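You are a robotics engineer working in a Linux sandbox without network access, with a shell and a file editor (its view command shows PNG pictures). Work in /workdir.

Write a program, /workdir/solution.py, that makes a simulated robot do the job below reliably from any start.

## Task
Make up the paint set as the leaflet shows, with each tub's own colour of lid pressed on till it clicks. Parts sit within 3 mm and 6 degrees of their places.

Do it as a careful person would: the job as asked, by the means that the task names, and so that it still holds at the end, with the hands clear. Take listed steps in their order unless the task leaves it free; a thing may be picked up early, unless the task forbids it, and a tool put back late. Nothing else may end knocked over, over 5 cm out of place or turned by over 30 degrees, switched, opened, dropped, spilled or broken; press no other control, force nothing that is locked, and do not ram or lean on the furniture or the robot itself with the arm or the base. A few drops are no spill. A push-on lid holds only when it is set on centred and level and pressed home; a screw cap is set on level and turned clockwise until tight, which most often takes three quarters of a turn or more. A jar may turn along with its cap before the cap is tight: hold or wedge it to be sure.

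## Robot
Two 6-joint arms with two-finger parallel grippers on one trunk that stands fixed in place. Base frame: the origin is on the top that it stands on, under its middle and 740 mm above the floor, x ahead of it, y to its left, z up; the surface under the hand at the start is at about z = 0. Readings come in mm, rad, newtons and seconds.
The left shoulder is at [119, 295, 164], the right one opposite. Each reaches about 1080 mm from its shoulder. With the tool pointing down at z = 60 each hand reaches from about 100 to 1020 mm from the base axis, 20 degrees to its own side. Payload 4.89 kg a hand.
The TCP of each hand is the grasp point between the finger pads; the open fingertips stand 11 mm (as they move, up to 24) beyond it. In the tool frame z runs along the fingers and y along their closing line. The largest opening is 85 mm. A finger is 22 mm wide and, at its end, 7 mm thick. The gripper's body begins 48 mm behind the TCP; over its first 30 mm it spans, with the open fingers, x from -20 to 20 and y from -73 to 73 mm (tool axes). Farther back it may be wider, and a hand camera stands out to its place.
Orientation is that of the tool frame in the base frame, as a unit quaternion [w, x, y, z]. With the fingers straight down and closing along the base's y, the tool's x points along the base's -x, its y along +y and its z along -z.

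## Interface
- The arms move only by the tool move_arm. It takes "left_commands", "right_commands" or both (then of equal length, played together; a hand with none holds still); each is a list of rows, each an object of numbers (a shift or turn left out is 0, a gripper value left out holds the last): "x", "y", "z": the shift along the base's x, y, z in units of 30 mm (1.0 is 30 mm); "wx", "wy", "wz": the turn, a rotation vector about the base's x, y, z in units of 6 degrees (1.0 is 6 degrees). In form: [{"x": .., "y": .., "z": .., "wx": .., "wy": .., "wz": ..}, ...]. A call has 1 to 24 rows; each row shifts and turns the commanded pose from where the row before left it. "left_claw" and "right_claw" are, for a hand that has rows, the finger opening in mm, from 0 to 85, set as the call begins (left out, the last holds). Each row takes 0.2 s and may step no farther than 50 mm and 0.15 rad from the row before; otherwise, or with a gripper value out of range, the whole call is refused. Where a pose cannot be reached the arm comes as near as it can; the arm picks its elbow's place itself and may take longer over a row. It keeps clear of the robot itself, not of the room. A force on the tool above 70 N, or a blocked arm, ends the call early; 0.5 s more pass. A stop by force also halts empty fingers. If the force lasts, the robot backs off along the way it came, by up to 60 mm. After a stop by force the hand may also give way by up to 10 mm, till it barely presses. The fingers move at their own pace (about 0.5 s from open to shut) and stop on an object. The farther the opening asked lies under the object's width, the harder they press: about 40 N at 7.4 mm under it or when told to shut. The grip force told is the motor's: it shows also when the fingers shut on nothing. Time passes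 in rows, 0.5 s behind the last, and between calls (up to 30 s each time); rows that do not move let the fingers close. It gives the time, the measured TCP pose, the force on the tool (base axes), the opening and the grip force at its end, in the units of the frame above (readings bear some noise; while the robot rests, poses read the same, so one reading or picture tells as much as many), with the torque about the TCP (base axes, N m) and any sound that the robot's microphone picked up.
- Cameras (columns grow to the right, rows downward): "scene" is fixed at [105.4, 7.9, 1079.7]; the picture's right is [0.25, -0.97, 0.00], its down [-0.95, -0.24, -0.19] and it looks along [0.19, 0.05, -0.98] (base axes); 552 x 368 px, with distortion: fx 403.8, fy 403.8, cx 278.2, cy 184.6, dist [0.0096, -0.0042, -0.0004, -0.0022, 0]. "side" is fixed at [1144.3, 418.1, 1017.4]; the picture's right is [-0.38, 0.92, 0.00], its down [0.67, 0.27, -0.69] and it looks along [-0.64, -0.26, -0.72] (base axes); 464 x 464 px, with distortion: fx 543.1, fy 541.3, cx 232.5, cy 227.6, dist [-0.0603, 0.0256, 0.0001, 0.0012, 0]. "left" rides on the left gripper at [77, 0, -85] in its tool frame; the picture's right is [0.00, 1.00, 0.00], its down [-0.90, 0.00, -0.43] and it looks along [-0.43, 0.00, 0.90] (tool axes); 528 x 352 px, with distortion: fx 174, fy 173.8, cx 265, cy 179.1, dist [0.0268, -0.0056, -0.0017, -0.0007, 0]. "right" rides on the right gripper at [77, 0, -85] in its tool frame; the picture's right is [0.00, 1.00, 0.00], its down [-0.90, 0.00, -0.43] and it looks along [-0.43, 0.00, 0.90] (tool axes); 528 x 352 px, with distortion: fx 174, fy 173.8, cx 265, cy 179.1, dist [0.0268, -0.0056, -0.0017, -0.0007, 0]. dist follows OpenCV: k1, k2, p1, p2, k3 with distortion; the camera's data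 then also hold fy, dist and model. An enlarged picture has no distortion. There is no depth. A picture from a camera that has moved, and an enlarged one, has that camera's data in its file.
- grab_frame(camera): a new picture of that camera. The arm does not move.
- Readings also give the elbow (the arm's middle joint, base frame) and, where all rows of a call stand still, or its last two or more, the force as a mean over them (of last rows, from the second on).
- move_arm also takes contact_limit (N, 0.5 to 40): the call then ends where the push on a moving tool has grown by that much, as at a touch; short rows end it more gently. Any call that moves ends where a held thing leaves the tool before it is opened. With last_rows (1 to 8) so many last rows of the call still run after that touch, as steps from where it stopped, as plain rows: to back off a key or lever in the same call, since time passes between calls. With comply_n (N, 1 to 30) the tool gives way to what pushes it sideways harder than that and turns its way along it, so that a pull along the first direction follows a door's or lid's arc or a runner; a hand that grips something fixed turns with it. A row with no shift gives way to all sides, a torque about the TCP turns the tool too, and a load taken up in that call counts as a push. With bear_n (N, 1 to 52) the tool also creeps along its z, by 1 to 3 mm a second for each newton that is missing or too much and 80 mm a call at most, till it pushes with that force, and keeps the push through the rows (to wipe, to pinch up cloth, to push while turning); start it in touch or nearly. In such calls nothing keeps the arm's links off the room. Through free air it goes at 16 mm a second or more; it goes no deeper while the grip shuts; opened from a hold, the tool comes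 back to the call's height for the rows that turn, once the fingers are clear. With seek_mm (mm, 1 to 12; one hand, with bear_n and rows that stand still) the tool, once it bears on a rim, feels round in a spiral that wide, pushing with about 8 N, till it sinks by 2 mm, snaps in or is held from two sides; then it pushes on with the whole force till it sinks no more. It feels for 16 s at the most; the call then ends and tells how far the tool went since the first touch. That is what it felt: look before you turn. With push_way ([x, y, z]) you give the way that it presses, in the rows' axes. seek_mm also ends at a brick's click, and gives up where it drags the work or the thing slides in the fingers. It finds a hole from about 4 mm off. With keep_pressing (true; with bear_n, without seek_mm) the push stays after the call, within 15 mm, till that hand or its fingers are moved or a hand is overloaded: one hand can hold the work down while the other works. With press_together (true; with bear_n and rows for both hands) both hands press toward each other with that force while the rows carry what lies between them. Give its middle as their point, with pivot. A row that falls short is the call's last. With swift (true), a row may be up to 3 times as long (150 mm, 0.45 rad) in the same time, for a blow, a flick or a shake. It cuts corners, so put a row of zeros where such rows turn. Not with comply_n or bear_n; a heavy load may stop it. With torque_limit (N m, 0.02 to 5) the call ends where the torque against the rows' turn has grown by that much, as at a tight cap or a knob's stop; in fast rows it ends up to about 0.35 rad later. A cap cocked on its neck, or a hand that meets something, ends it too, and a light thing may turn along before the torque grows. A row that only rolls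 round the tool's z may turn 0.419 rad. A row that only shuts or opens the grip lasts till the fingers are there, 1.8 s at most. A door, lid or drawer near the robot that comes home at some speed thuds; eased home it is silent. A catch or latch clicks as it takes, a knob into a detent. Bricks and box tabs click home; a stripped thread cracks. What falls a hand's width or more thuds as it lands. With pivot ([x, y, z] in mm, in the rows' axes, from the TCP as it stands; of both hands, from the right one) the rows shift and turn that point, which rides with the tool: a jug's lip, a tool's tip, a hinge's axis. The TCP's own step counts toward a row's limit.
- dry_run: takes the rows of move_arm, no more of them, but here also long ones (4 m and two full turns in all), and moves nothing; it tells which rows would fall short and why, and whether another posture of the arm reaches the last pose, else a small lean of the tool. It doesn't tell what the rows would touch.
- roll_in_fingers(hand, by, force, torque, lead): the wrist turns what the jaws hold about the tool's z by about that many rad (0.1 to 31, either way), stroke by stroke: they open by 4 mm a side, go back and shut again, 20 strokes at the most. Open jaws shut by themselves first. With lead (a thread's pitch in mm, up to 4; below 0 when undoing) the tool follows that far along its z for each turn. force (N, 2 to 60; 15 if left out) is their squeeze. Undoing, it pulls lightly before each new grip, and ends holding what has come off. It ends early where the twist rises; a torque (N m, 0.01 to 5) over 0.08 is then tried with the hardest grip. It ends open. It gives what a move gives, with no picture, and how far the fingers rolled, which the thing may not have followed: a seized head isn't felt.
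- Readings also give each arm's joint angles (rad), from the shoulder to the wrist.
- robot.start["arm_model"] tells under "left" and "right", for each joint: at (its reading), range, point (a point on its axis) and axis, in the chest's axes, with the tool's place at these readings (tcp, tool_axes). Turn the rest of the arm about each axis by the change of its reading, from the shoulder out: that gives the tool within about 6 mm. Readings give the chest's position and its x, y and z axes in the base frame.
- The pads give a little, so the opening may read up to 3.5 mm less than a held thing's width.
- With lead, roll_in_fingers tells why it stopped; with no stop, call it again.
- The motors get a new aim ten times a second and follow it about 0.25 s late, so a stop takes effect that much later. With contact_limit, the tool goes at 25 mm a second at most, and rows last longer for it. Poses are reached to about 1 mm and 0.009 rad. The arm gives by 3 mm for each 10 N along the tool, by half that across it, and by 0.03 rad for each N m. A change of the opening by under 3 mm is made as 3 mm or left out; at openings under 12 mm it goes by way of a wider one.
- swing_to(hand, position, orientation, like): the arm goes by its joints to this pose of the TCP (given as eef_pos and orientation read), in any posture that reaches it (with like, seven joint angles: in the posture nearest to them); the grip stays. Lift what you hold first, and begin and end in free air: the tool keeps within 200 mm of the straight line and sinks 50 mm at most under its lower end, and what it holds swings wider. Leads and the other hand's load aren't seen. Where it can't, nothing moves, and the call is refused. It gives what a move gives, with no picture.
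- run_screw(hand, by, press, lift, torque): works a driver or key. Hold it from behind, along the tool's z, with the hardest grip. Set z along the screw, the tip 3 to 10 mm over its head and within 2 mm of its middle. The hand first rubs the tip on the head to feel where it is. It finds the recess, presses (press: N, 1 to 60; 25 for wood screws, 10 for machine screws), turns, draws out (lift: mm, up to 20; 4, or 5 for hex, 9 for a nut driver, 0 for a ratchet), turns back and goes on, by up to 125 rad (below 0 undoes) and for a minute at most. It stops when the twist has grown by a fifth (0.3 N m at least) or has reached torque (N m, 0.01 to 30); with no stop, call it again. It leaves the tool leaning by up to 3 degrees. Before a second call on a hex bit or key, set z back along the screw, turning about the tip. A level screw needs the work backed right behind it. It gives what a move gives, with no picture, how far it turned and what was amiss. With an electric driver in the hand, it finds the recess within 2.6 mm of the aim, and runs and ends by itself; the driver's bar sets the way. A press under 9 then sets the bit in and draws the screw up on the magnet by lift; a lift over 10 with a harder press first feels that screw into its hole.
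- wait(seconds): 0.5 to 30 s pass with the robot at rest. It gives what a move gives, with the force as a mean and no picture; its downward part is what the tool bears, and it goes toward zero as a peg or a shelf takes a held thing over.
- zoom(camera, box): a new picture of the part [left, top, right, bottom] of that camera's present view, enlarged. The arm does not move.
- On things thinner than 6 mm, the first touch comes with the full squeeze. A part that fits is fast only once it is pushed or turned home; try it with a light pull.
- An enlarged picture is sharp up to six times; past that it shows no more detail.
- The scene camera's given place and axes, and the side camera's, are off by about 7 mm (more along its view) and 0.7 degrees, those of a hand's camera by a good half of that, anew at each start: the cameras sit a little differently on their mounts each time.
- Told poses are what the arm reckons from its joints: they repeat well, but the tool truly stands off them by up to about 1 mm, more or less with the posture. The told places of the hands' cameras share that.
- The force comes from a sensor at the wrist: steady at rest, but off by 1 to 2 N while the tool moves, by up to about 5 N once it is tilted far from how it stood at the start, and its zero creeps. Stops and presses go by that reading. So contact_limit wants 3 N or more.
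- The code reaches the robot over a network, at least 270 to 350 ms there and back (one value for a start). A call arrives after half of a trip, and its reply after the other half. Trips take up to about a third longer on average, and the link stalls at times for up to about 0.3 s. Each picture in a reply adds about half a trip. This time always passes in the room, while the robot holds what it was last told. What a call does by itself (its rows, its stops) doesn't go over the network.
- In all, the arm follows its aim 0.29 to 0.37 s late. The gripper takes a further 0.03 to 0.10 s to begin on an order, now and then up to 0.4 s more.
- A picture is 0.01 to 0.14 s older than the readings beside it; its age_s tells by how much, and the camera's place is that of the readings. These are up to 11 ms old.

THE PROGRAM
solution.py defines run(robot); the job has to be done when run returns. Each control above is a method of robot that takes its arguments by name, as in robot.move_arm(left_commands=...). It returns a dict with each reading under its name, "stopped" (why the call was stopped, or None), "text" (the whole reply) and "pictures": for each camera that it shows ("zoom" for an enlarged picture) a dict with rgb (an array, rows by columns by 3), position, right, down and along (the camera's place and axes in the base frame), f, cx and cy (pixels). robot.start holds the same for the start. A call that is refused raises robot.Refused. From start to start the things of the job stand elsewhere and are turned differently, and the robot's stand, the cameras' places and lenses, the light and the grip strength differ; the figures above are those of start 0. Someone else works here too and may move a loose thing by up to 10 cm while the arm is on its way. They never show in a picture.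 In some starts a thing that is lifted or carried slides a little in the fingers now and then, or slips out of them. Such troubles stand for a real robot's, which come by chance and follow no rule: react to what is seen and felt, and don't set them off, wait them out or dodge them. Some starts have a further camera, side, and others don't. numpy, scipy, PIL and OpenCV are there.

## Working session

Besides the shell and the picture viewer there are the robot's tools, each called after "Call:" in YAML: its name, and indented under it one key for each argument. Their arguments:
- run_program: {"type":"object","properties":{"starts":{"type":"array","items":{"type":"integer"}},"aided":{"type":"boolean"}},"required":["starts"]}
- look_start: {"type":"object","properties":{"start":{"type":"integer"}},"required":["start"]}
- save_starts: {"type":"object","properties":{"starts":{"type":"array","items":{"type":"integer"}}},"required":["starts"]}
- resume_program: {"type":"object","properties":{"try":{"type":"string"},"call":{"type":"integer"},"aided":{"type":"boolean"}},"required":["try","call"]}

Start 0 reads:
t: 0.0
left_eef_pos: [487.5, 473.6, 267.8]
left_orientation: [0.0, 0.0, 1.0, 0.0]
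left_ft_force: [0.0, 0.0, 0.0]
left_ft_torque: [0.0, 0.0, 0.0]
left_finger_gap: 85.2
left_gripper_force: 0.0
left_joint angles: [-0.442, -0.18, 0.0, 1.936, 1.756, 1.571, -0.442]
left_elbow: [-6.1, 381.1, 582.1]
right_eef_pos: [558.9, -48.3, 342.3]
right_orientation: [0.0, 0.0, 1.0, 0.001]
right_ft_force: [0.0, 0.0, 0.0]
right_ft_torque: [0.0, 0.0, 0.0]
right_finger_gap: 85.2
right_gripper_force: 0.1
right_joint angles: [0.422, 0.276, 0.0, 1.267, 1.543, 1.569, 0.422]
right_elbow: [163.0, -365.9, 572.8]
chest position: [-0.0, -0.1, 163.9]
chest axes: [[1.0, 0.0, 0.0], [0.0, 1.0, 0.0], [0.0, 0.0, 1.0]]
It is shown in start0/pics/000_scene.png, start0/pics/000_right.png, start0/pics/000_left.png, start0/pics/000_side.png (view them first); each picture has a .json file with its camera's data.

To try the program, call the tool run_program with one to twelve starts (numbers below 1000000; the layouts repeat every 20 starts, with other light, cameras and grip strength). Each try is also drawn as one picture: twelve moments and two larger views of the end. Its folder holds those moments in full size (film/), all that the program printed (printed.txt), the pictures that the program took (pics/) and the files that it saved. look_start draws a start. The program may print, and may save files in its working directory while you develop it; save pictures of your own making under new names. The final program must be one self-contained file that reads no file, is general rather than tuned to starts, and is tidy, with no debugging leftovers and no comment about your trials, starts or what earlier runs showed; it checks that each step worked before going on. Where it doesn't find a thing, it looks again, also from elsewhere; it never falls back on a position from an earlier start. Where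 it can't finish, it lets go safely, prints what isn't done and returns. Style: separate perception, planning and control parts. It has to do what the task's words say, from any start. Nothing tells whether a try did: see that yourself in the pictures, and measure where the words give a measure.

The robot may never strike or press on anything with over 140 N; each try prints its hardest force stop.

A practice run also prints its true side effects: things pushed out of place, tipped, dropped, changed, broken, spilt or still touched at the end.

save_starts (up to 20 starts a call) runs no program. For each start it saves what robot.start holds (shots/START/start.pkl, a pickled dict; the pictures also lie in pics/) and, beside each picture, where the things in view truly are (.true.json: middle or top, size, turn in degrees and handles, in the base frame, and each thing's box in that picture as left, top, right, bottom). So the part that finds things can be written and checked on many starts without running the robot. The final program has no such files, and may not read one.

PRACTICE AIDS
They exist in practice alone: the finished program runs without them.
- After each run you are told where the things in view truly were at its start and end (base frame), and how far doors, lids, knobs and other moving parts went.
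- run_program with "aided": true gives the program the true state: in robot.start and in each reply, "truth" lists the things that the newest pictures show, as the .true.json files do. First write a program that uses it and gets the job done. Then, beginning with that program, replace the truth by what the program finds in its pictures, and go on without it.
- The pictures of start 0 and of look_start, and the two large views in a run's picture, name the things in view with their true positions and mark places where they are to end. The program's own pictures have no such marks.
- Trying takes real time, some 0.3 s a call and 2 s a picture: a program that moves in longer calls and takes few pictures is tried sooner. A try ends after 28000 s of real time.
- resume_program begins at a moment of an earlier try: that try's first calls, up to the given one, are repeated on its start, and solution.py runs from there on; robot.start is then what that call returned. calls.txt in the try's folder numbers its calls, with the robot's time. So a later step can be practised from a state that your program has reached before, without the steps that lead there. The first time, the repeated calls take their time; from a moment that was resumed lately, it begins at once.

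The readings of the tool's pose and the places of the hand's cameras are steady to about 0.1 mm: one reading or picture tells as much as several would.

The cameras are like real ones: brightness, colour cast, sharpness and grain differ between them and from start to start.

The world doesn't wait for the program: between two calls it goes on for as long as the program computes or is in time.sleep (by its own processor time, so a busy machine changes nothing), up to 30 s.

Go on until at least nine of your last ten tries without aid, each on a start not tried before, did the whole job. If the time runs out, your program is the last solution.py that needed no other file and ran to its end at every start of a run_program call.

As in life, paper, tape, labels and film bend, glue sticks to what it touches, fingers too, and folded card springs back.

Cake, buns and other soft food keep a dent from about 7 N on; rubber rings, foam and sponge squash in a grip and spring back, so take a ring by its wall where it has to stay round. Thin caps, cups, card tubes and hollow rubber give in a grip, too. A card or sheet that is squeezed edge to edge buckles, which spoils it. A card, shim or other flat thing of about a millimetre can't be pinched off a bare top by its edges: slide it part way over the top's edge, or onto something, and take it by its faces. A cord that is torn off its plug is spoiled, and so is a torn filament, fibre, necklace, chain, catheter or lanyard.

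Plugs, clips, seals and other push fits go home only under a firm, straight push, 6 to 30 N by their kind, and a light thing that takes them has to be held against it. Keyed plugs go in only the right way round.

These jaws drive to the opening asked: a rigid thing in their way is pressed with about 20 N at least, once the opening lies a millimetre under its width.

```bash
cd /workdir && ls -laR . | head -50 && cat start0/pics/*.json && nproc && free -g && python3 -c "import numpy, scipy, cv2, PIL; print(numpy.__version__, scipy.__version__, cv2.__version__, PIL.__version__)"; python3 --version; pip list 2>/dev/null
```

```text
.:
total 16
drwxr-xr-x  4 agent agent 4096 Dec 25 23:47 .
drwxr-xr-x 22 root  root  4096 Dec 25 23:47 ..
drwxr-xr-x  2 agent agent 4096 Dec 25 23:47 pics
drwxr-xr-x  3 agent agent 4096 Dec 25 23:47 start0

./pics:
total 8
drwxr-xr-x 2 agent agent 4096 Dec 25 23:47 .
drwxr-xr-x 4 agent agent 4096 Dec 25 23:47 ..

./start0:
total 12
drwxr-xr-x 3 agent agent 4096 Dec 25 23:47 .
drwxr-xr-x 4 agent agent 4096 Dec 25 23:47 ..
drwxr-xr-x 2 agent agent 4096 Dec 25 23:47 pics

./start0/pics:
total 1192
drwxr-xr-x 2 agent agent   4096 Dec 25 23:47 .
drwxr-xr-x 3 agent agent   4096 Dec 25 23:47 ..
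-rw-r--r-- 1 agent agent    271 Jan  1  1970 000_left.json
-rw-r--r-- 1 agent agent 256607 Jan  1  1970 000_left.png
-rw-r--r-- 1 agent agent    272 Jan  1  1970 000_right.json
-rw-r--r-- 1 agent agent 298051 Jan  1  1970 000_right.png
-rw-r--r-- 1 agent agent    272 Jan  1  1970 000_scene.json
-rw-r--r-- 1 agent agent 311480 Jan  1  1970 000_scene.png
-rw-r--r-- 1 agent agent    274 Jan  1  1970 000_side.json
-rw-r--r-- 1 agent agent 320085 Jan  1  1970 000_side.png
{"position": [411.5, 473.5, 352.7], "right": [-0.001, 1.0, -0.0009], "down": [0.903, 0.0012, 0.4296], "along": [0.4296, -0.0004, -0.903], "f": 174.0, "cx": 265.0, "cy": 179.1, "fy": 173.8, "dist": [0.0268, -0.0056, -0.0017, -0.0007, 0], "model": "radial", "age_s": 0.033}{"position": [482.3, -48.7, 426.5], "right": [-0.0013, 1.0, 0.0009], "down": [0.9031, 0.0008, 0.4296], "along": [0.4296, 0.0014, -0.9031], "f": 174.0, "cx": 265.0, "cy": 179.1, "fy": 173.8, "dist": [0.0268, -0.0056, -0.0017, -0.0007, 0], "model": "radial", "age_s": 0.025}{"position": [105.4, 7.9, 1079.7], "right": [0.2486, -0.9686, 0.0], "down": [-0.9502, -0.2439, -0.194], "along": [0.1879, 0.0482, -0.981], "f": 403.8, "cx": 278.2, "cy": 184.6, "fy": 403.8, "dist": [0.0096, -0.0042, -0.0004, -0.0022, 0], "model": "radial", "age_s": 0.098}{"position": [1144.3, 418.1, 1017.4], "right": [-0.3805, 0.9248, 0.0], "down": [0.668, 0.2748, -0.6915], "along": [-0.6395, -0.2631, -0.7223], "f": 543.1, "cx": 232.5, "cy": 227.6, "fy": 541.3, "dist": [-0.0603, 0.0256, 0.0001, 0.0012, 0], "model": "radial", "age_s": 0.098}2
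               total        used        free      shared  buff/cache   available
Mem:               3           0           3           0           0           3
Swap:              0           0           0
2.3.5 1.16.1 4.12.0 12.3.0
Python 3.13.15
```

View /workdir/start0/pics/000_scene.png

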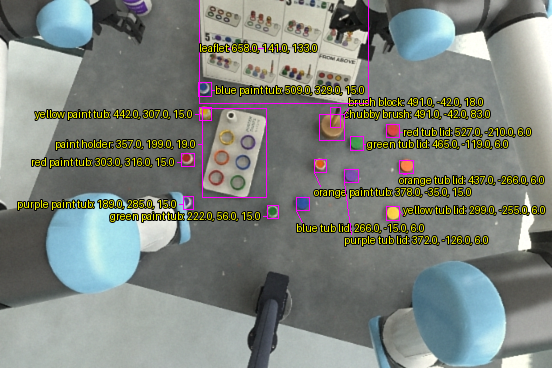

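View /workdir/start0/pics/000_right.png

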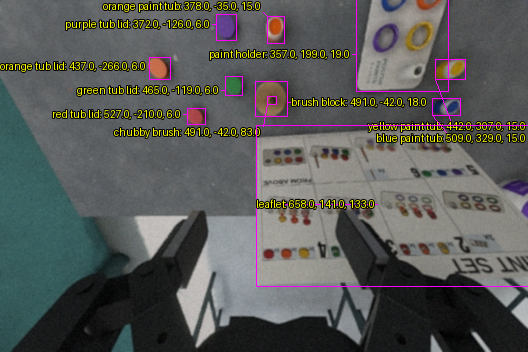

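View /workdir/start0/pics/000_left.png

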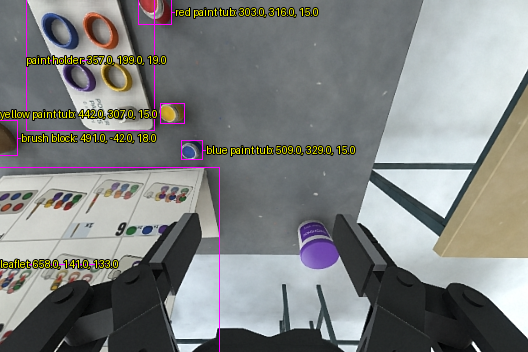

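View /workdir/start0/pics/000_side.png

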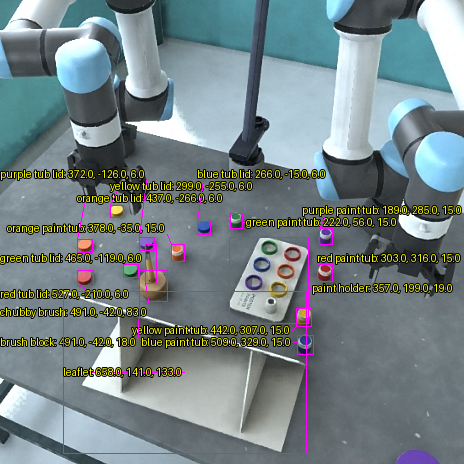

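Call:
save_starts:
  starts: [0,1,2,3,4,5,6,7,8,9]

```text
shots/0: start.pkl, pics/000_scene.true.json, pics/000_right.true.json, pics/000_left.true.json, pics/000_side.true.json
shots/1: start.pkl, pics/000_scene.true.json, pics/000_right.true.json, pics/000_left.true.json, pics/000_side.true.json
shots/2: start.pkl, pics/000_scene.true.json, pics/000_right.true.json, pics/000_left.true.json, pics/000_side.true.json
shots/3: start.pkl, pics/000_scene.true.json, pics/000_right.true.json, pics/000_left.true.json, pics/000_side.true.json
shots/4: start.pkl, pics/000_scene.true.json, pics/000_right.true.json, pics/000_left.true.json, pics/000_side.true.json
shots/5: start.pkl, pics/000_scene.true.json, pics/000_right.true.json, pics/000_left.true.json, pics/000_side.true.json
shots/6: start.pkl, pics/000_scene.true.json, pics/000_right.true.json, pics/000_left.true.json, pics/000_side.true.json
shots/7: start.pkl, pics/000_scene.true.json, pics/000_right.true.json, pics/000_left.true.json, pics/000_side.true.json
shots/8: start.pkl, pics/000_scene.true.json, pics/000_right.true.json, pics/000_left.true.json, pics/000_side.true.json
shots/9: start.pkl, pics/000_scene.true.json, pics/000_right.true.json, pics/000_left.true.json, pics/000_side.true.json
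```

```bash
cd /workdir && cat > solution.py <<'EOF'
import numpy as np
def run(robot):
    s = robot.start
    print({k: (v if k not in ('pictures',) else list(v)) for k, v in s.items()})
    for box in ([190,0,380,110],[190,0,290,66],[280,0,380,66],[190,45,290,111],[280,45,380,111],[180,100,300,200],[300,100,420,220]):
        r = robot.zoom(camera='scene', box=box)
        print(r['text'])
        print({k:(v.shape if k=='rgb' else v) for k,v in r['pictures']['zoom'].items()})
    r = robot.zoom(camera='side', box=[110,220,200,310])
    r = robot.zoom(camera='side', box=[220,220,340,340])
    r = robot.zoom(camera='right', box=[250,120,528,300])
EOF
```

```text
(no output)
```

Call:
run_program:
  starts: [0]
  aided: true

```text
start 0: the program ran to its end; ended at 5 s after 10 calls; force stops 0; side effects: none; picture: runs/002_start0/film.png
truly, at the start (base frame, mm): paint holder middle [357.0, 199.0, 19.0], turned 1.0 degrees; red paint tub middle [303.0, 316.0, 15.0], turned 59.0 degrees; orange paint tub middle [378.0, -35.0, 15.0], turned 112.0 degrees; yellow paint tub middle [442.0, 307.0, 15.0], turned -9.0 degrees; green paint tub middle [222.0, 56.0, 15.0], turned -45.0 degrees; blue paint tub middle [509.0, 329.0, 15.0], turned -153.0 degrees; purple paint tub middle [189.0, 285.0, 15.0], turned -6.0 degrees; chubby brush middle [491.0, -42.0, 83.0], turned -88.0 degrees; red tub lid middle [527.0, -210.0, 6.0], turned 110.0 degrees; orange tub lid middle [437.0, -266.0, 6.0], turned -3.0 degrees; yellow tub lid middle [299.0, -255.0, 6.0], turned -93.0 degrees; green tub lid middle [465.0, -119.0, 6.0], turned -68.0 degrees; blue tub lid middle [266.0, -15.0, 6.0], turned -130.0 degrees; purple tub lid middle [372.0, -126.0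, 6.0], turned -69.0 degrees; brush block middle [491.0, -42.0, 18.0], turned -88.0 degrees; leaflet middle [658.0, 141.0, 133.0], turned -87.0 degrees
truly, at the end (base frame, mm): paint holder middle [357.0, 199.0, 19.0], turned 1.0 degrees; red paint tub middle [303.0, 316.0, 15.0], turned 59.0 degrees; orange paint tub middle [378.0, -35.0, 15.0], turned 112.0 degrees; yellow paint tub middle [442.0, 307.0, 15.0], turned -9.0 degrees; green paint tub middle [222.0, 56.0, 15.0], turned -45.0 degrees; blue paint tub middle [509.0, 329.0, 15.0], turned -153.0 degrees; purple paint tub middle [189.0, 285.0, 15.0], turned -6.0 degrees; chubby brush middle [491.0, -42.0, 83.0], turned -88.0 degrees; red tub lid middle [527.0, -210.0, 6.0], turned 110.0 degrees; orange tub lid middle [437.0, -266.0, 6.0], turned -3.0 degrees; yellow tub lid middle [299.0, -255.0, 6.0], turned -93.0 degrees; green tub lid middle [465.0, -119.0, 6.0], turned -68.0 degrees; blue tub lid middle [266.0, -15.0, 6.0], turned -130.0 degrees; purple tub lid middle [372.0, -126.0, 6.0], turned -69.0 degrees; brush block middle [491.0, -42.0, 18.0], turned -88.0 degrees; leaflet middle [658.0, 141.0, 133.0], turned -87.0 degrees
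7, 420.3], [559.1, -48.6, 320.3]], 'axis': [[0.0, 0.0, 1.0], [-0.41, 0.9121, 0.0], [0.0, 0.0, 0.0], [-0.41, 0.9121, 0.0], [0.41, -0.9121, 0.0], [-0.9121, -0.41, -0.0001], [-0.0004, 0.0011, -1.0]], 'slides': [False, False, False, False, False, False, False], 'tcp': [559.0, -48.5, 178.3], 'tool_axes': [[-1.0, -0.0002, 0.0004], [-0.0002, 1.0, 0.0011], [-0.0004, 0.0011, -1.0]]}}}
2.91 times; it has an f, cx and cy of its own
{'position': array([ 105.4,    7.9, 1079.7]), 'right': array([ 0.2486, -0.9686,  0.    ]), 'down': array([-0.9502, -0.2439, -0.194 ]), 'along': array([ 0.1879,  0.0482, -0.981 ]), 'f': 1173.9, 'cx': 255.7, 'cy': 541.9, 'age_s': 0.098, 'rgb': (372, 552, 3)}
5.53 times; it has an f, cx and cy of its own
{'position': array([ 105.4,    7.9, 1079.7]), 'right': array([ 0.2486, -0.9686,  0.    ]), 'down': array([-0.9502, -0.2439, -0.194 ]), 'along': array([ 0.1879,  0.0482, -0.981 ]), 'f': 2233.4, 'cx': 485.7, 'cy': 1022.5, 'age_s': 0.065, 'rgb': (372, 552, 3)}
5.52 times; it has an f, cx and cy of its own
{'position': array([ 105.4,    7.9, 1079.7]), 'right': array([ 0.2486, -0.9686,  0.    ]), 'down': array([-0.9502, -0.2439, -0.194 ]), 'along': array([ 0.1879,  0.0482, -0.981 ]), 'f': 2228.1, 'cx': -10.3, 'cy': 1021.1, 'age_s': 0.079, 'rgb': (372, 552, 3)}
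5.53 times; it has an f, cx and cy of its own
{'position': array([ 105.4,    7.9, 1079.7]), 'right': array([ 0.2486, -0.9686,  0.    ]), 'down': array([-0.9502, -0.2439, -0.194 ]), 'along': array([ 0.1879,  0.0482, -0.981 ]), 'f': 2231.7, 'cx': 486.2, 'cy': 774.2, 'age_s': 0.093, 'rgb': (372, 552, 3)}
5.52 times; it has an f, cx and cy of its own
{'position': array([ 105.4,    7.9, 1079.7]), 'right': array([ 0.2486, -0.9686,  0.    ]), 'down': array([-0.9502, -0.2439, -0.194 ]), 'along': array([ 0.1879,  0.0482, -0.981 ]), 'f': 2228.1, 'cx': -10.3, 'cy': 773.5, 'age_s': 0.07, 'rgb': (372, 552, 3)}
3.72 times; it has an f, cx and cy of its own
{'position': array([ 105.4,    7.9, 1079.7]), 'right': array([ 0.2486, -0.9686,  0.    ]), 'down': array([-0.9502, -0.2439, -0.194 ]), 'along': array([ 0.1879,  0.0482, -0.981 ]), 'f': 1503.9, 'cx': 417.6, 'cy': 314.7, 'age_s': 0.083, 'rgb': (372, 552, 3)}
3.10 times; it has an f, cx and cy of its own
{'position': array([ 105.4,    7.9, 1079.7]), 'right': array([ 0.2486, -0.9686,  0.    ]), 'down': array([-0.9502, -0.2439, -0.194 ]), 'along': array([ 0.1879,  0.0482, -0.981 ]), 'f': 1252.2, 'cx': 22.0, 'cy': 262.3, 'age_s': 0.107, 'rgb': (372, 552, 3)}
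```

```bash
cd /workdir && ls -R runs | head -60; cat runs/002_start0/calls.txt; head -c 7000 runs/002_start0/printed.txt; echo; cat shots/0/pics/000_scene.true.json; ls shots/*/pics
```

```text
runs:
002_start0

runs/002_start0:
calls.txt
film
film.png
pics
printed.txt
solution.py

runs/002_start0/film:
00_0s.png
01_0s.png
02_0s.png
03_0s.png
04_0s.png
05_0s.png
06_5s.png
07_5s.png
08_5s.png
09_5s.png
10_5s.png
11_5s.png

runs/002_start0/pics:
000_left.json
000_left.png
000_right.json
000_right.png
000_scene.json
000_scene.png
000_side.json
000_side.png
001_zoom.json
001_zoom.png
002_zoom.json
002_zoom.png
003_zoom.json
003_zoom.png
004_zoom.json
004_zoom.png
005_zoom.json
005_zoom.png
006_zoom.json
006_zoom.png
007_zoom.json
007_zoom.png
008_zoom.json
008_zoom.png
009_zoom.json
009_zoom.png
010_zoom.json
010_zoom.png
1 0.2 s zoom
2 0.7 s zoom
3 1.2 s zoom
4 1.7 s zoom
5 2.2 s zoom
6 2.6 s zoom
7 3.1 s zoom
8 3.6 s zoom
9 4.1 s zoom
10 4.6 s zoom
{'stopped': None, 'text': 't: 0.0\nleft_eef_pos: [487.5, 473.6, 267.8]\nleft_orientation: [0.0, 0.0, 1.0, 0.0]\nleft_ft_force: [0.0, 0.0, 0.0]\nleft_ft_torque: [0.0, 0.0, 0.0]\nleft_finger_gap: 85.2\nleft_gripper_force: 0.0\nleft_joint angles: [-0.442, -0.18, 0.0, 1.936, 1.756, 1.571, -0.442]\nleft_elbow: [-6.1, 381.1, 582.1]\nright_eef_pos: [558.9, -48.3, 342.3]\nright_orientation: [0.0, 0.0, 1.0, 0.001]\nright_ft_force: [0.0, 0.0, 0.0]\nright_ft_torque: [0.0, 0.0, 0.0]\nright_finger_gap: 85.2\nright_gripper_force: 0.1\nright_joint angles: [0.422, 0.276, 0.0, 1.267, 1.543, 1.569, 0.422]\nright_elbow: [163.0, -365.9, 572.8]\nchest position: [-0.0, -0.1, 163.9]\nchest axes: [[1.0, 0.0, 0.0], [0.0, 1.0, 0.0], [0.0, 0.0, 1.0]]', 't': 0.0, 'left_eef_pos': [487.5, 473.6, 267.8], 'left_orientation': [0.0, 0.0, 1.0, 0.0], 'left_ft_force':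 [0.0, 0.0, 0.0], 'left_ft_torque': [0.0, 0.0, 0.0], 'left_finger_gap': 85.2, 'left_gripper_force': 0.0, 'left_joint angles': [-0.442, -0.18, 0.0, 1.936, 1.756, 1.571, -0.442], 'left_elbow': [-6.1, 381.1, 582.1], 'right_eef_pos': [558.9, -48.3, 342.3], 'right_orientation': [0.0, 0.0, 1.0, 0.001], 'right_ft_force': [0.0, 0.0, 0.0], 'right_ft_torque': [0.0, 0.0, 0.0], 'right_finger_gap': 85.2, 'right_gripper_force': 0.1, 'right_joint angles': [0.422, 0.276, 0.0, 1.267, 1.543, 1.569, 0.422], 'right_elbow': [163.0, -365.9, 572.8], 'chest position': [-0.0, -0.1, 163.9], 'chest axes': [[1.0, 0.0, 0.0], [0.0, 1.0, 0.0], [0.0, 0.0, 1.0]], 'truth': [{'name': 'paint holder', 'centre': [357.0, 199.0, 19.0], 'size': [236.0, 128.0, 38.0], 'yaw': 1.0, 'tilt': 0, 'foot_top_z': [0.0, 38.0]}, {'name': 'red paint tub', 'centre': [303.0, 316.0, 15.0], 'size': [31.0, 31.0, 30.0], 'yaw': 59.0, 'tilt': 0, 'foot_top_z': [0.0, 30.0]}, {'name': 'orange paint tub', 'centre': [378.0, -35.0, 15.0], 'size': [31.0, 31.0, 30.0], 'yaw': 112.0, 'tilt': 0, 'foot_top_z': [0.0, 30.0]}, {'name': 'yellow paint tub', 'centre': [442.0, 307.0, 15.0], 'size': [31.0, 31.0, 30.0], 'yaw': -9.0, 'tilt': 0, 'foot_top_z': [0.0, 30.0]}, {'name': 'green paint tub', 'centre': [222.0, 56.0, 15.0], 'size': [31.0, 31.0, 30.0], 'yaw': -45.0, 'tilt': 0, 'foot_top_z': [0.0, 30.0]}, {'name': 'blue paint tub', 'centre': [509.0, 329.0, 15.0], 'size': [31.0, 31.0, 30.0], 'yaw': -153.0, 'tilt': 0, 'foot_top_z': [0.0, 30.0]}, {'name': 'purple paint tub', 'centre': [189.0, 285.0, 15.0], 'size': [31.0, 31.0, 30.0], 'yaw': -6.0, 'tilt': 0, 'foot_top_z': [0.0, 30.0]}, {'name': 'chubby brush', 'centre': [491.0, -42.0, 83.0], 'size': [13.0, 13.0, 149.0], 'yaw': -88.0, 'tilt': 0, 'foot_top_z': [8.0, 157.0]}, {'name': 'red tub lid', 'centre':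 [527.0, -210.0, 6.0], 'size': [34.0, 34.0, 12.0], 'yaw': 110.0, 'tilt': 0, 'foot_top_z': [0.0, 12.0]}, {'name': 'orange tub lid', 'centre': [437.0, -266.0, 6.0], 'size': [34.0, 34.0, 12.0], 'yaw': -3.0, 'tilt': 0, 'foot_top_z': [0.0, 12.0]}, {'name': 'yellow tub lid', 'centre': [299.0, -255.0, 6.0], 'size': [34.0, 34.0, 12.0], 'yaw': -93.0, 'tilt': 0, 'foot_top_z': [0.0, 12.0]}, {'name': 'green tub lid', 'centre': [465.0, -119.0, 6.0], 'size': [34.0, 34.0, 12.0], 'yaw': -68.0, 'tilt': 0, 'foot_top_z': [0.0, 12.0]}, {'name': 'blue tub lid', 'centre': [266.0, -15.0, 6.0], 'size': [34.0, 34.0, 12.0], 'yaw': -130.0, 'tilt': 0, 'foot_top_z': [0.0, 12.0]}, {'name': 'purple tub lid', 'centre': [372.0, -126.0, 6.0], 'size': [34.0, 34.0, 12.0], 'yaw': -69.0, 'tilt': 0, 'foot_top_z': [0.0, 12.0]}, {'name': 'brush block', 'centre': [491.0, -42.0, 18.0], 'size': [64.0, 64.0, 35.0], 'yaw': -88.0, 'tilt': 0, 'foot_top_z': [0.0, 35.0]}, {'name': 'leaflet', 'centre': [658.0, 141.0, 133.0], 'size': [420.0, 193.0, 265.0], 'yaw': -87.0, 'tilt': 0, 'foot_top_z': [0.0, 265.0]}], 'pictures': ['scene', 'right', 'left', 'side'], 'arm_model': {'left': {'at': [-0.44139, -0.17959, 0.0, 1.93574, 1.75615, 1.57062, -0.44122], 'range': [[-2.96706, 2.96706], [-1.65806, 1.95477], [0.0, 0.0], [0.03491, 2.86234], [-1.15192, 4.76475], [-2.96706, 2.96706], [-3.05433, 3.05433]], 'point': [[60.0, 420.0, 0.0], [119.0, 295.2, 0.0], [119.0, 295.2, 0.0], [-5.6, 381.2, 418.2], [342.7, 545.9, 345.9], [397.0, 431.0, 345.9], [487.4, 473.7, 245.9]], 'axis': [[0.0, 0.0, -1.0], [-0.4273, 0.9041, 0.0], [0.0, 0.0, 0.0], [-0.4273, 0.9041, 0.0], [0.4273, -0.9041, 0.0], [0.9041, 0.4273, -0.0002], [0.0001, 0.0002, 1.0]], 'slides': [False, False, False, False, False, False, False], 'tcp': [487.4, 473.7, 103.9], 'tool_axes': [[-1.0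, -0.0002, 0.0001], [-0.0002, 1.0, -0.0002], [-0.0001, -0.0002, -1.0]]}, 'right': {'at': [0.42237, 0.27559, 0.0, 1.26641, 1.542, 1.56957, 0.4222], 'range': [[-2.96706, 2.96706], [-1.65806, 1.95477], [0.0, 0.0], [0.03491, 2.86234], [-1.15192, 4.76475], [-2.96706, 2.96706], [-3.05433, 3.05433]], 'point': [[60.0, -420.0, 0.0], [3.4, -294.1, 0.0], [3.4, -294.1, 0.0], [162.6, -366.2, 409.0], [520.0, -205.6, 420.3], [467.9, -89.7, 420.3], [559.1, -48.6, 320.3]], 'axis': [[0.0, 0.0, 1.0], [-0.41, 0.9121, 0.0], [0.0, 0.0, 0.0], [-0.41, 0.9121, 0.0], [0.41, -0.9121, 0.0], [-0.9121, -0.41, -0.0001], [-0.0004, 0.0011, -1.0]], 'slides': [False, False, False, False, False, False, False], 'tcp': [559.0, -48.5, 178.3], 'tool_axes': [[-1.0, -0.0002, 0.0004], [-0.0002, 1.0, 0.0011], [-0.0004, 0.0011, -1.0]]}}}
2.91 times; it has an f, cx and cy of its own
{'position': array([ 105.4,    7.9, 1079.7]), 'right': array([ 0.2486, -0.9686,  0.    ]), 'down': array([-0.9502, -0.2439, -0.194 ]), 'along': array([ 0.1879,  0.0482, -0.981 ]), 'f': 1173.9, 'cx': 255.7, 'cy': 541.9, 'age_s': 0.098, 'rgb': (372, 552, 3)}
5.53 times; it has an f, cx and cy of its own
{'position': array([ 105.4,    7.9, 1079.7]), 'right': array([ 0.2486, -0.9686,  0.    ]), 'down': array([-0.9502, -0.2439, -0.194 ]), 'along': array([ 0.1879,  0.0482, -0.981 ]), 'f': 2233.4, 'cx': 485.7, 'cy': 1022.5, 'age_s': 0.065, 'rgb': (372, 552, 3)}
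5.52 times; it has an f, cx and cy of its own
{'position': array([ 105.4,    7.9, 1079.7]), 'right': array([ 0.2486, -0.9686,  0.    ]), 'down': array([-0.9502, -0.2439, -0.194 ]), 'along': array([ 0.1879,  0.0482, -0.981 ]), 'f': 2228.1, 'cx': -10.3, 'cy': 1021.1, 'age_s': 0.079, 'rgb': (372, 552, 3)}
5.53 times; it has an f, cx and cy of its own
{'position': array([ 105.4,    7.9, 1079.7]), 'right': array([ 0.2486, -0.9686,  0.    ]), 'down': array([-0.9502, -0.2439, -0.194 ]), 'along': array([ 0.1879,  0.0482, -0.981 ]), 'f': 2231.7, 'cx': 486.2, 'cy': 774.2, 'age_s': 0.093, 'rgb': (372, 552, 3)}
5.52 times; it has an f, cx and cy of its own
{'position': array([ 105.4,    7.9, 1079.7]), 'right': array([ 0.2486, -0.9686,  0.    ]), 'down': array([-0.9502, -0.2439, -0.194 ]), 'along': array([ 0.1879,  0.0482, -0.981 ]), 'f': 2228.1, 'cx': -10.3, 'cy': 773.5, 'age_s': 0.07, 'rgb': (372, 552, 3)}
3.72 times; it has an f, cx and cy of its own
{'position': array([ 105.4,    7.9, 1079.7]), 'right': array([ 0.2486, -0.9686,  0.    ]), 'down': array([-0.9502, -0.2439, -0.194 ]), 'along': array([ 0.1879,  0.0482, -0.981 ]), '
{"time_s": 0.0, "things": [{"name": "paint holder", "centre": [357.0, 199.0, 19.0], "size": [236.0, 128.0, 38.0], "yaw": 1.0, "tilt": 0, "foot_top_z": [0.0, 38.0], "box": [202, 108, 266, 197]}, {"name": "red paint tub", "centre": [303.0, 316.0, 15.0], "size": [31.0, 31.0, 30.0], "yaw": 59.0, "tilt": 0, "foot_top_z": [0.0, 30.0], "box": [181, 153, 194, 166]}, {"name": "orange paint tub", "centre": [378.0, -35.0, 15.0], "size": [31.0, 31.0, 30.0], "yaw": 112.0, "tilt": 0, "foot_top_z": [0.0, 30.0], "box": [314, 159, 326, 172]}, {"name": "yellow paint tub", "centre": [442.0, 307.0, 15.0], "size": [31.0, 31.0, 30.0], "yaw": -9.0, "tilt": 0, "foot_top_z": [0.0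, 30.0], "box": [199, 107, 211, 120]}, {"name": "green paint tub", "centre": [222.0, 56.0, 15.0], "size": [31.0, 31.0, 30.0], "yaw": -45.0, "tilt": 0, "foot_top_z": [0.0, 30.0], "box": [267, 205, 278, 218]}, {"name": "blue paint tub", "centre": [509.0, 329.0, 15.0], "size": [31.0, 31.0, 30.0], "yaw": -153.0, "tilt": 0, "foot_top_z": [0.0, 30.0], "box": [198, 82, 211, 96]}, {"name": "purple paint tub", "centre": [189.0, 285.0, 15.0], "size": [31.0, 31.0, 30.0], "yaw": -6.0, "tilt": 0, "foot_top_z": [0.0, 30.0], "box": [183, 196, 193, 209]}, {"name": "chubby brush", "centre": [491.0, -42.0, 83.0], "size": [13.0, 13.0, 149.0], "yaw": -88.0, "tilt": 0, "foot_top_z": [8.0, 157.0], "box": [330, 107, 340, 127]}, {"name": "red tub lid", "centre": [527.0, -210.0, 6.0], "size": [34.0, 34.0, 12.0], "yaw": 110.0, "tilt": 0, "foot_top_z": [0.0, 12.0], "box": [386, 124, 399, 137]}, {"name": "orange tub lid", "centre": [437.0, -266.0, 6.0], "size": [34.0, 34.0, 12.0], "yaw": -3.0, "tilt": 0, "foot_top_z": [0.0, 12.0], "box": [399, 160, 413, 173]}, {"name": "yellow tub lid", "centre": [299.0, -255.0, 6.0], "size": [34.0, 34.0, 12.0], "yaw": -93.0, "tilt": 0, "foot_top_z": [0.0, 12.0], "box": [386, 206, 399, 220]}, {"name": "green tub lid", "centre": [465.0, -119.0, 6.0], "size": [34.0, 34.0, 12.0], "yaw": -68.0, "tilt": 0, "foot_top_z": [0.0, 12.0], "box": [350, 136, 363, 150]}, {"name": "blue tub lid", "centre": [266.0, -15.0, 6.0], "size": [34.0, 34.0, 12.0], "yaw": -130.0, "tilt": 0, "foot_top_z": [0.0, 12.0], "box": [296, 197, 309, 210]}, {"name": "purple tub lid", "centre": [372.0, -126.0, 6.0], "size": [34.0, 34.0, 12.0], "yaw": -69.0, "tilt": 0, "foot_top_z": [0.0, 12.0], "box": [344, 169, 358, 182]}, {"name": "brush block", "centre": [491.0, -42.0, 18.0], "size": [64.0, 64.0, 35.0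], "yaw": -88.0, "tilt": 0, "foot_top_z": [0.0, 35.0], "box": [319, 114, 344, 140]}, {"name": "leaflet", "centre": [658.0, 141.0, 133.0], "size": [420.0, 193.0, 265.0], "yaw": -87.0, "tilt": 0, "foot_top_z": [0.0, 265.0], "box": [199, -3, 368, 103]}]}shots/0/pics:
000_left.json
000_left.png
000_left.true.json
000_right.json
000_right.png
000_right.true.json
000_scene.json
000_scene.png
000_scene.true.json
000_side.json
000_side.png
000_side.true.json

shots/1/pics:
000_left.json
000_left.png
000_left.true.json
000_right.json
000_right.png
000_right.true.json
000_scene.json
000_scene.png
000_scene.true.json
000_side.json
000_side.png
000_side.true.json

shots/2/pics:
000_left.json
000_left.png
000_left.true.json
000_right.json
000_right.png
000_right.true.json
000_scene.json
000_scene.png
000_scene.true.json
000_side.json
000_side.png
000_side.true.json

shots/3/pics:
000_left.json
000_left.png
000_left.true.json
000_right.json
000_right.png
000_right.true.json
000_scene.json
000_scene.png
000_scene.true.json
000_side.json
000_side.png
000_side.true.json

shots/4/pics:
000_left.json
000_left.png
000_left.true.json
000_right.json
000_right.png
000_right.true.json
000_scene.json
000_scene.png
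000_scene.true.json
000_side.json
000_side.png
000_side.true.json

shots/5/pics:
000_left.json
000_left.png
000_left.true.json
000_right.json
000_right.png
000_right.true.json
000_scene.json
000_scene.png
000_scene.true.json
000_side.json
000_side.png
000_side.true.json

shots/6/pics:
000_left.json
000_left.png
000_left.true.json
000_right.json
000_right.png
000_right.true.json
000_scene.json
000_scene.png
000_scene.true.json
000_side.json
000_side.png
000_side.true.json

shots/7/pics:
000_left.json
000_left.png
000_left.true.json
000_right.json
000_right.png
000_right.true.json
000_scene.json
000_scene.png
000_scene.true.json
000_side.json
000_side.png
000_side.true.json

shots/8/pics:
000_left.json
000_left.png
000_left.true.json
000_right.json
000_right.png
000_right.true.json
000_scene.json
000_scene.png
000_scene.true.json
000_side.json
000_side.png
000_side.true.json

shots/9/pics:
000_left.json
000_left.png
000_left.true.json
000_right.json
000_right.png
000_right.true.json
000_scene.json
000_scene.png
000_scene.true.json
000_side.json
000_side.png
000_side.true.json
```

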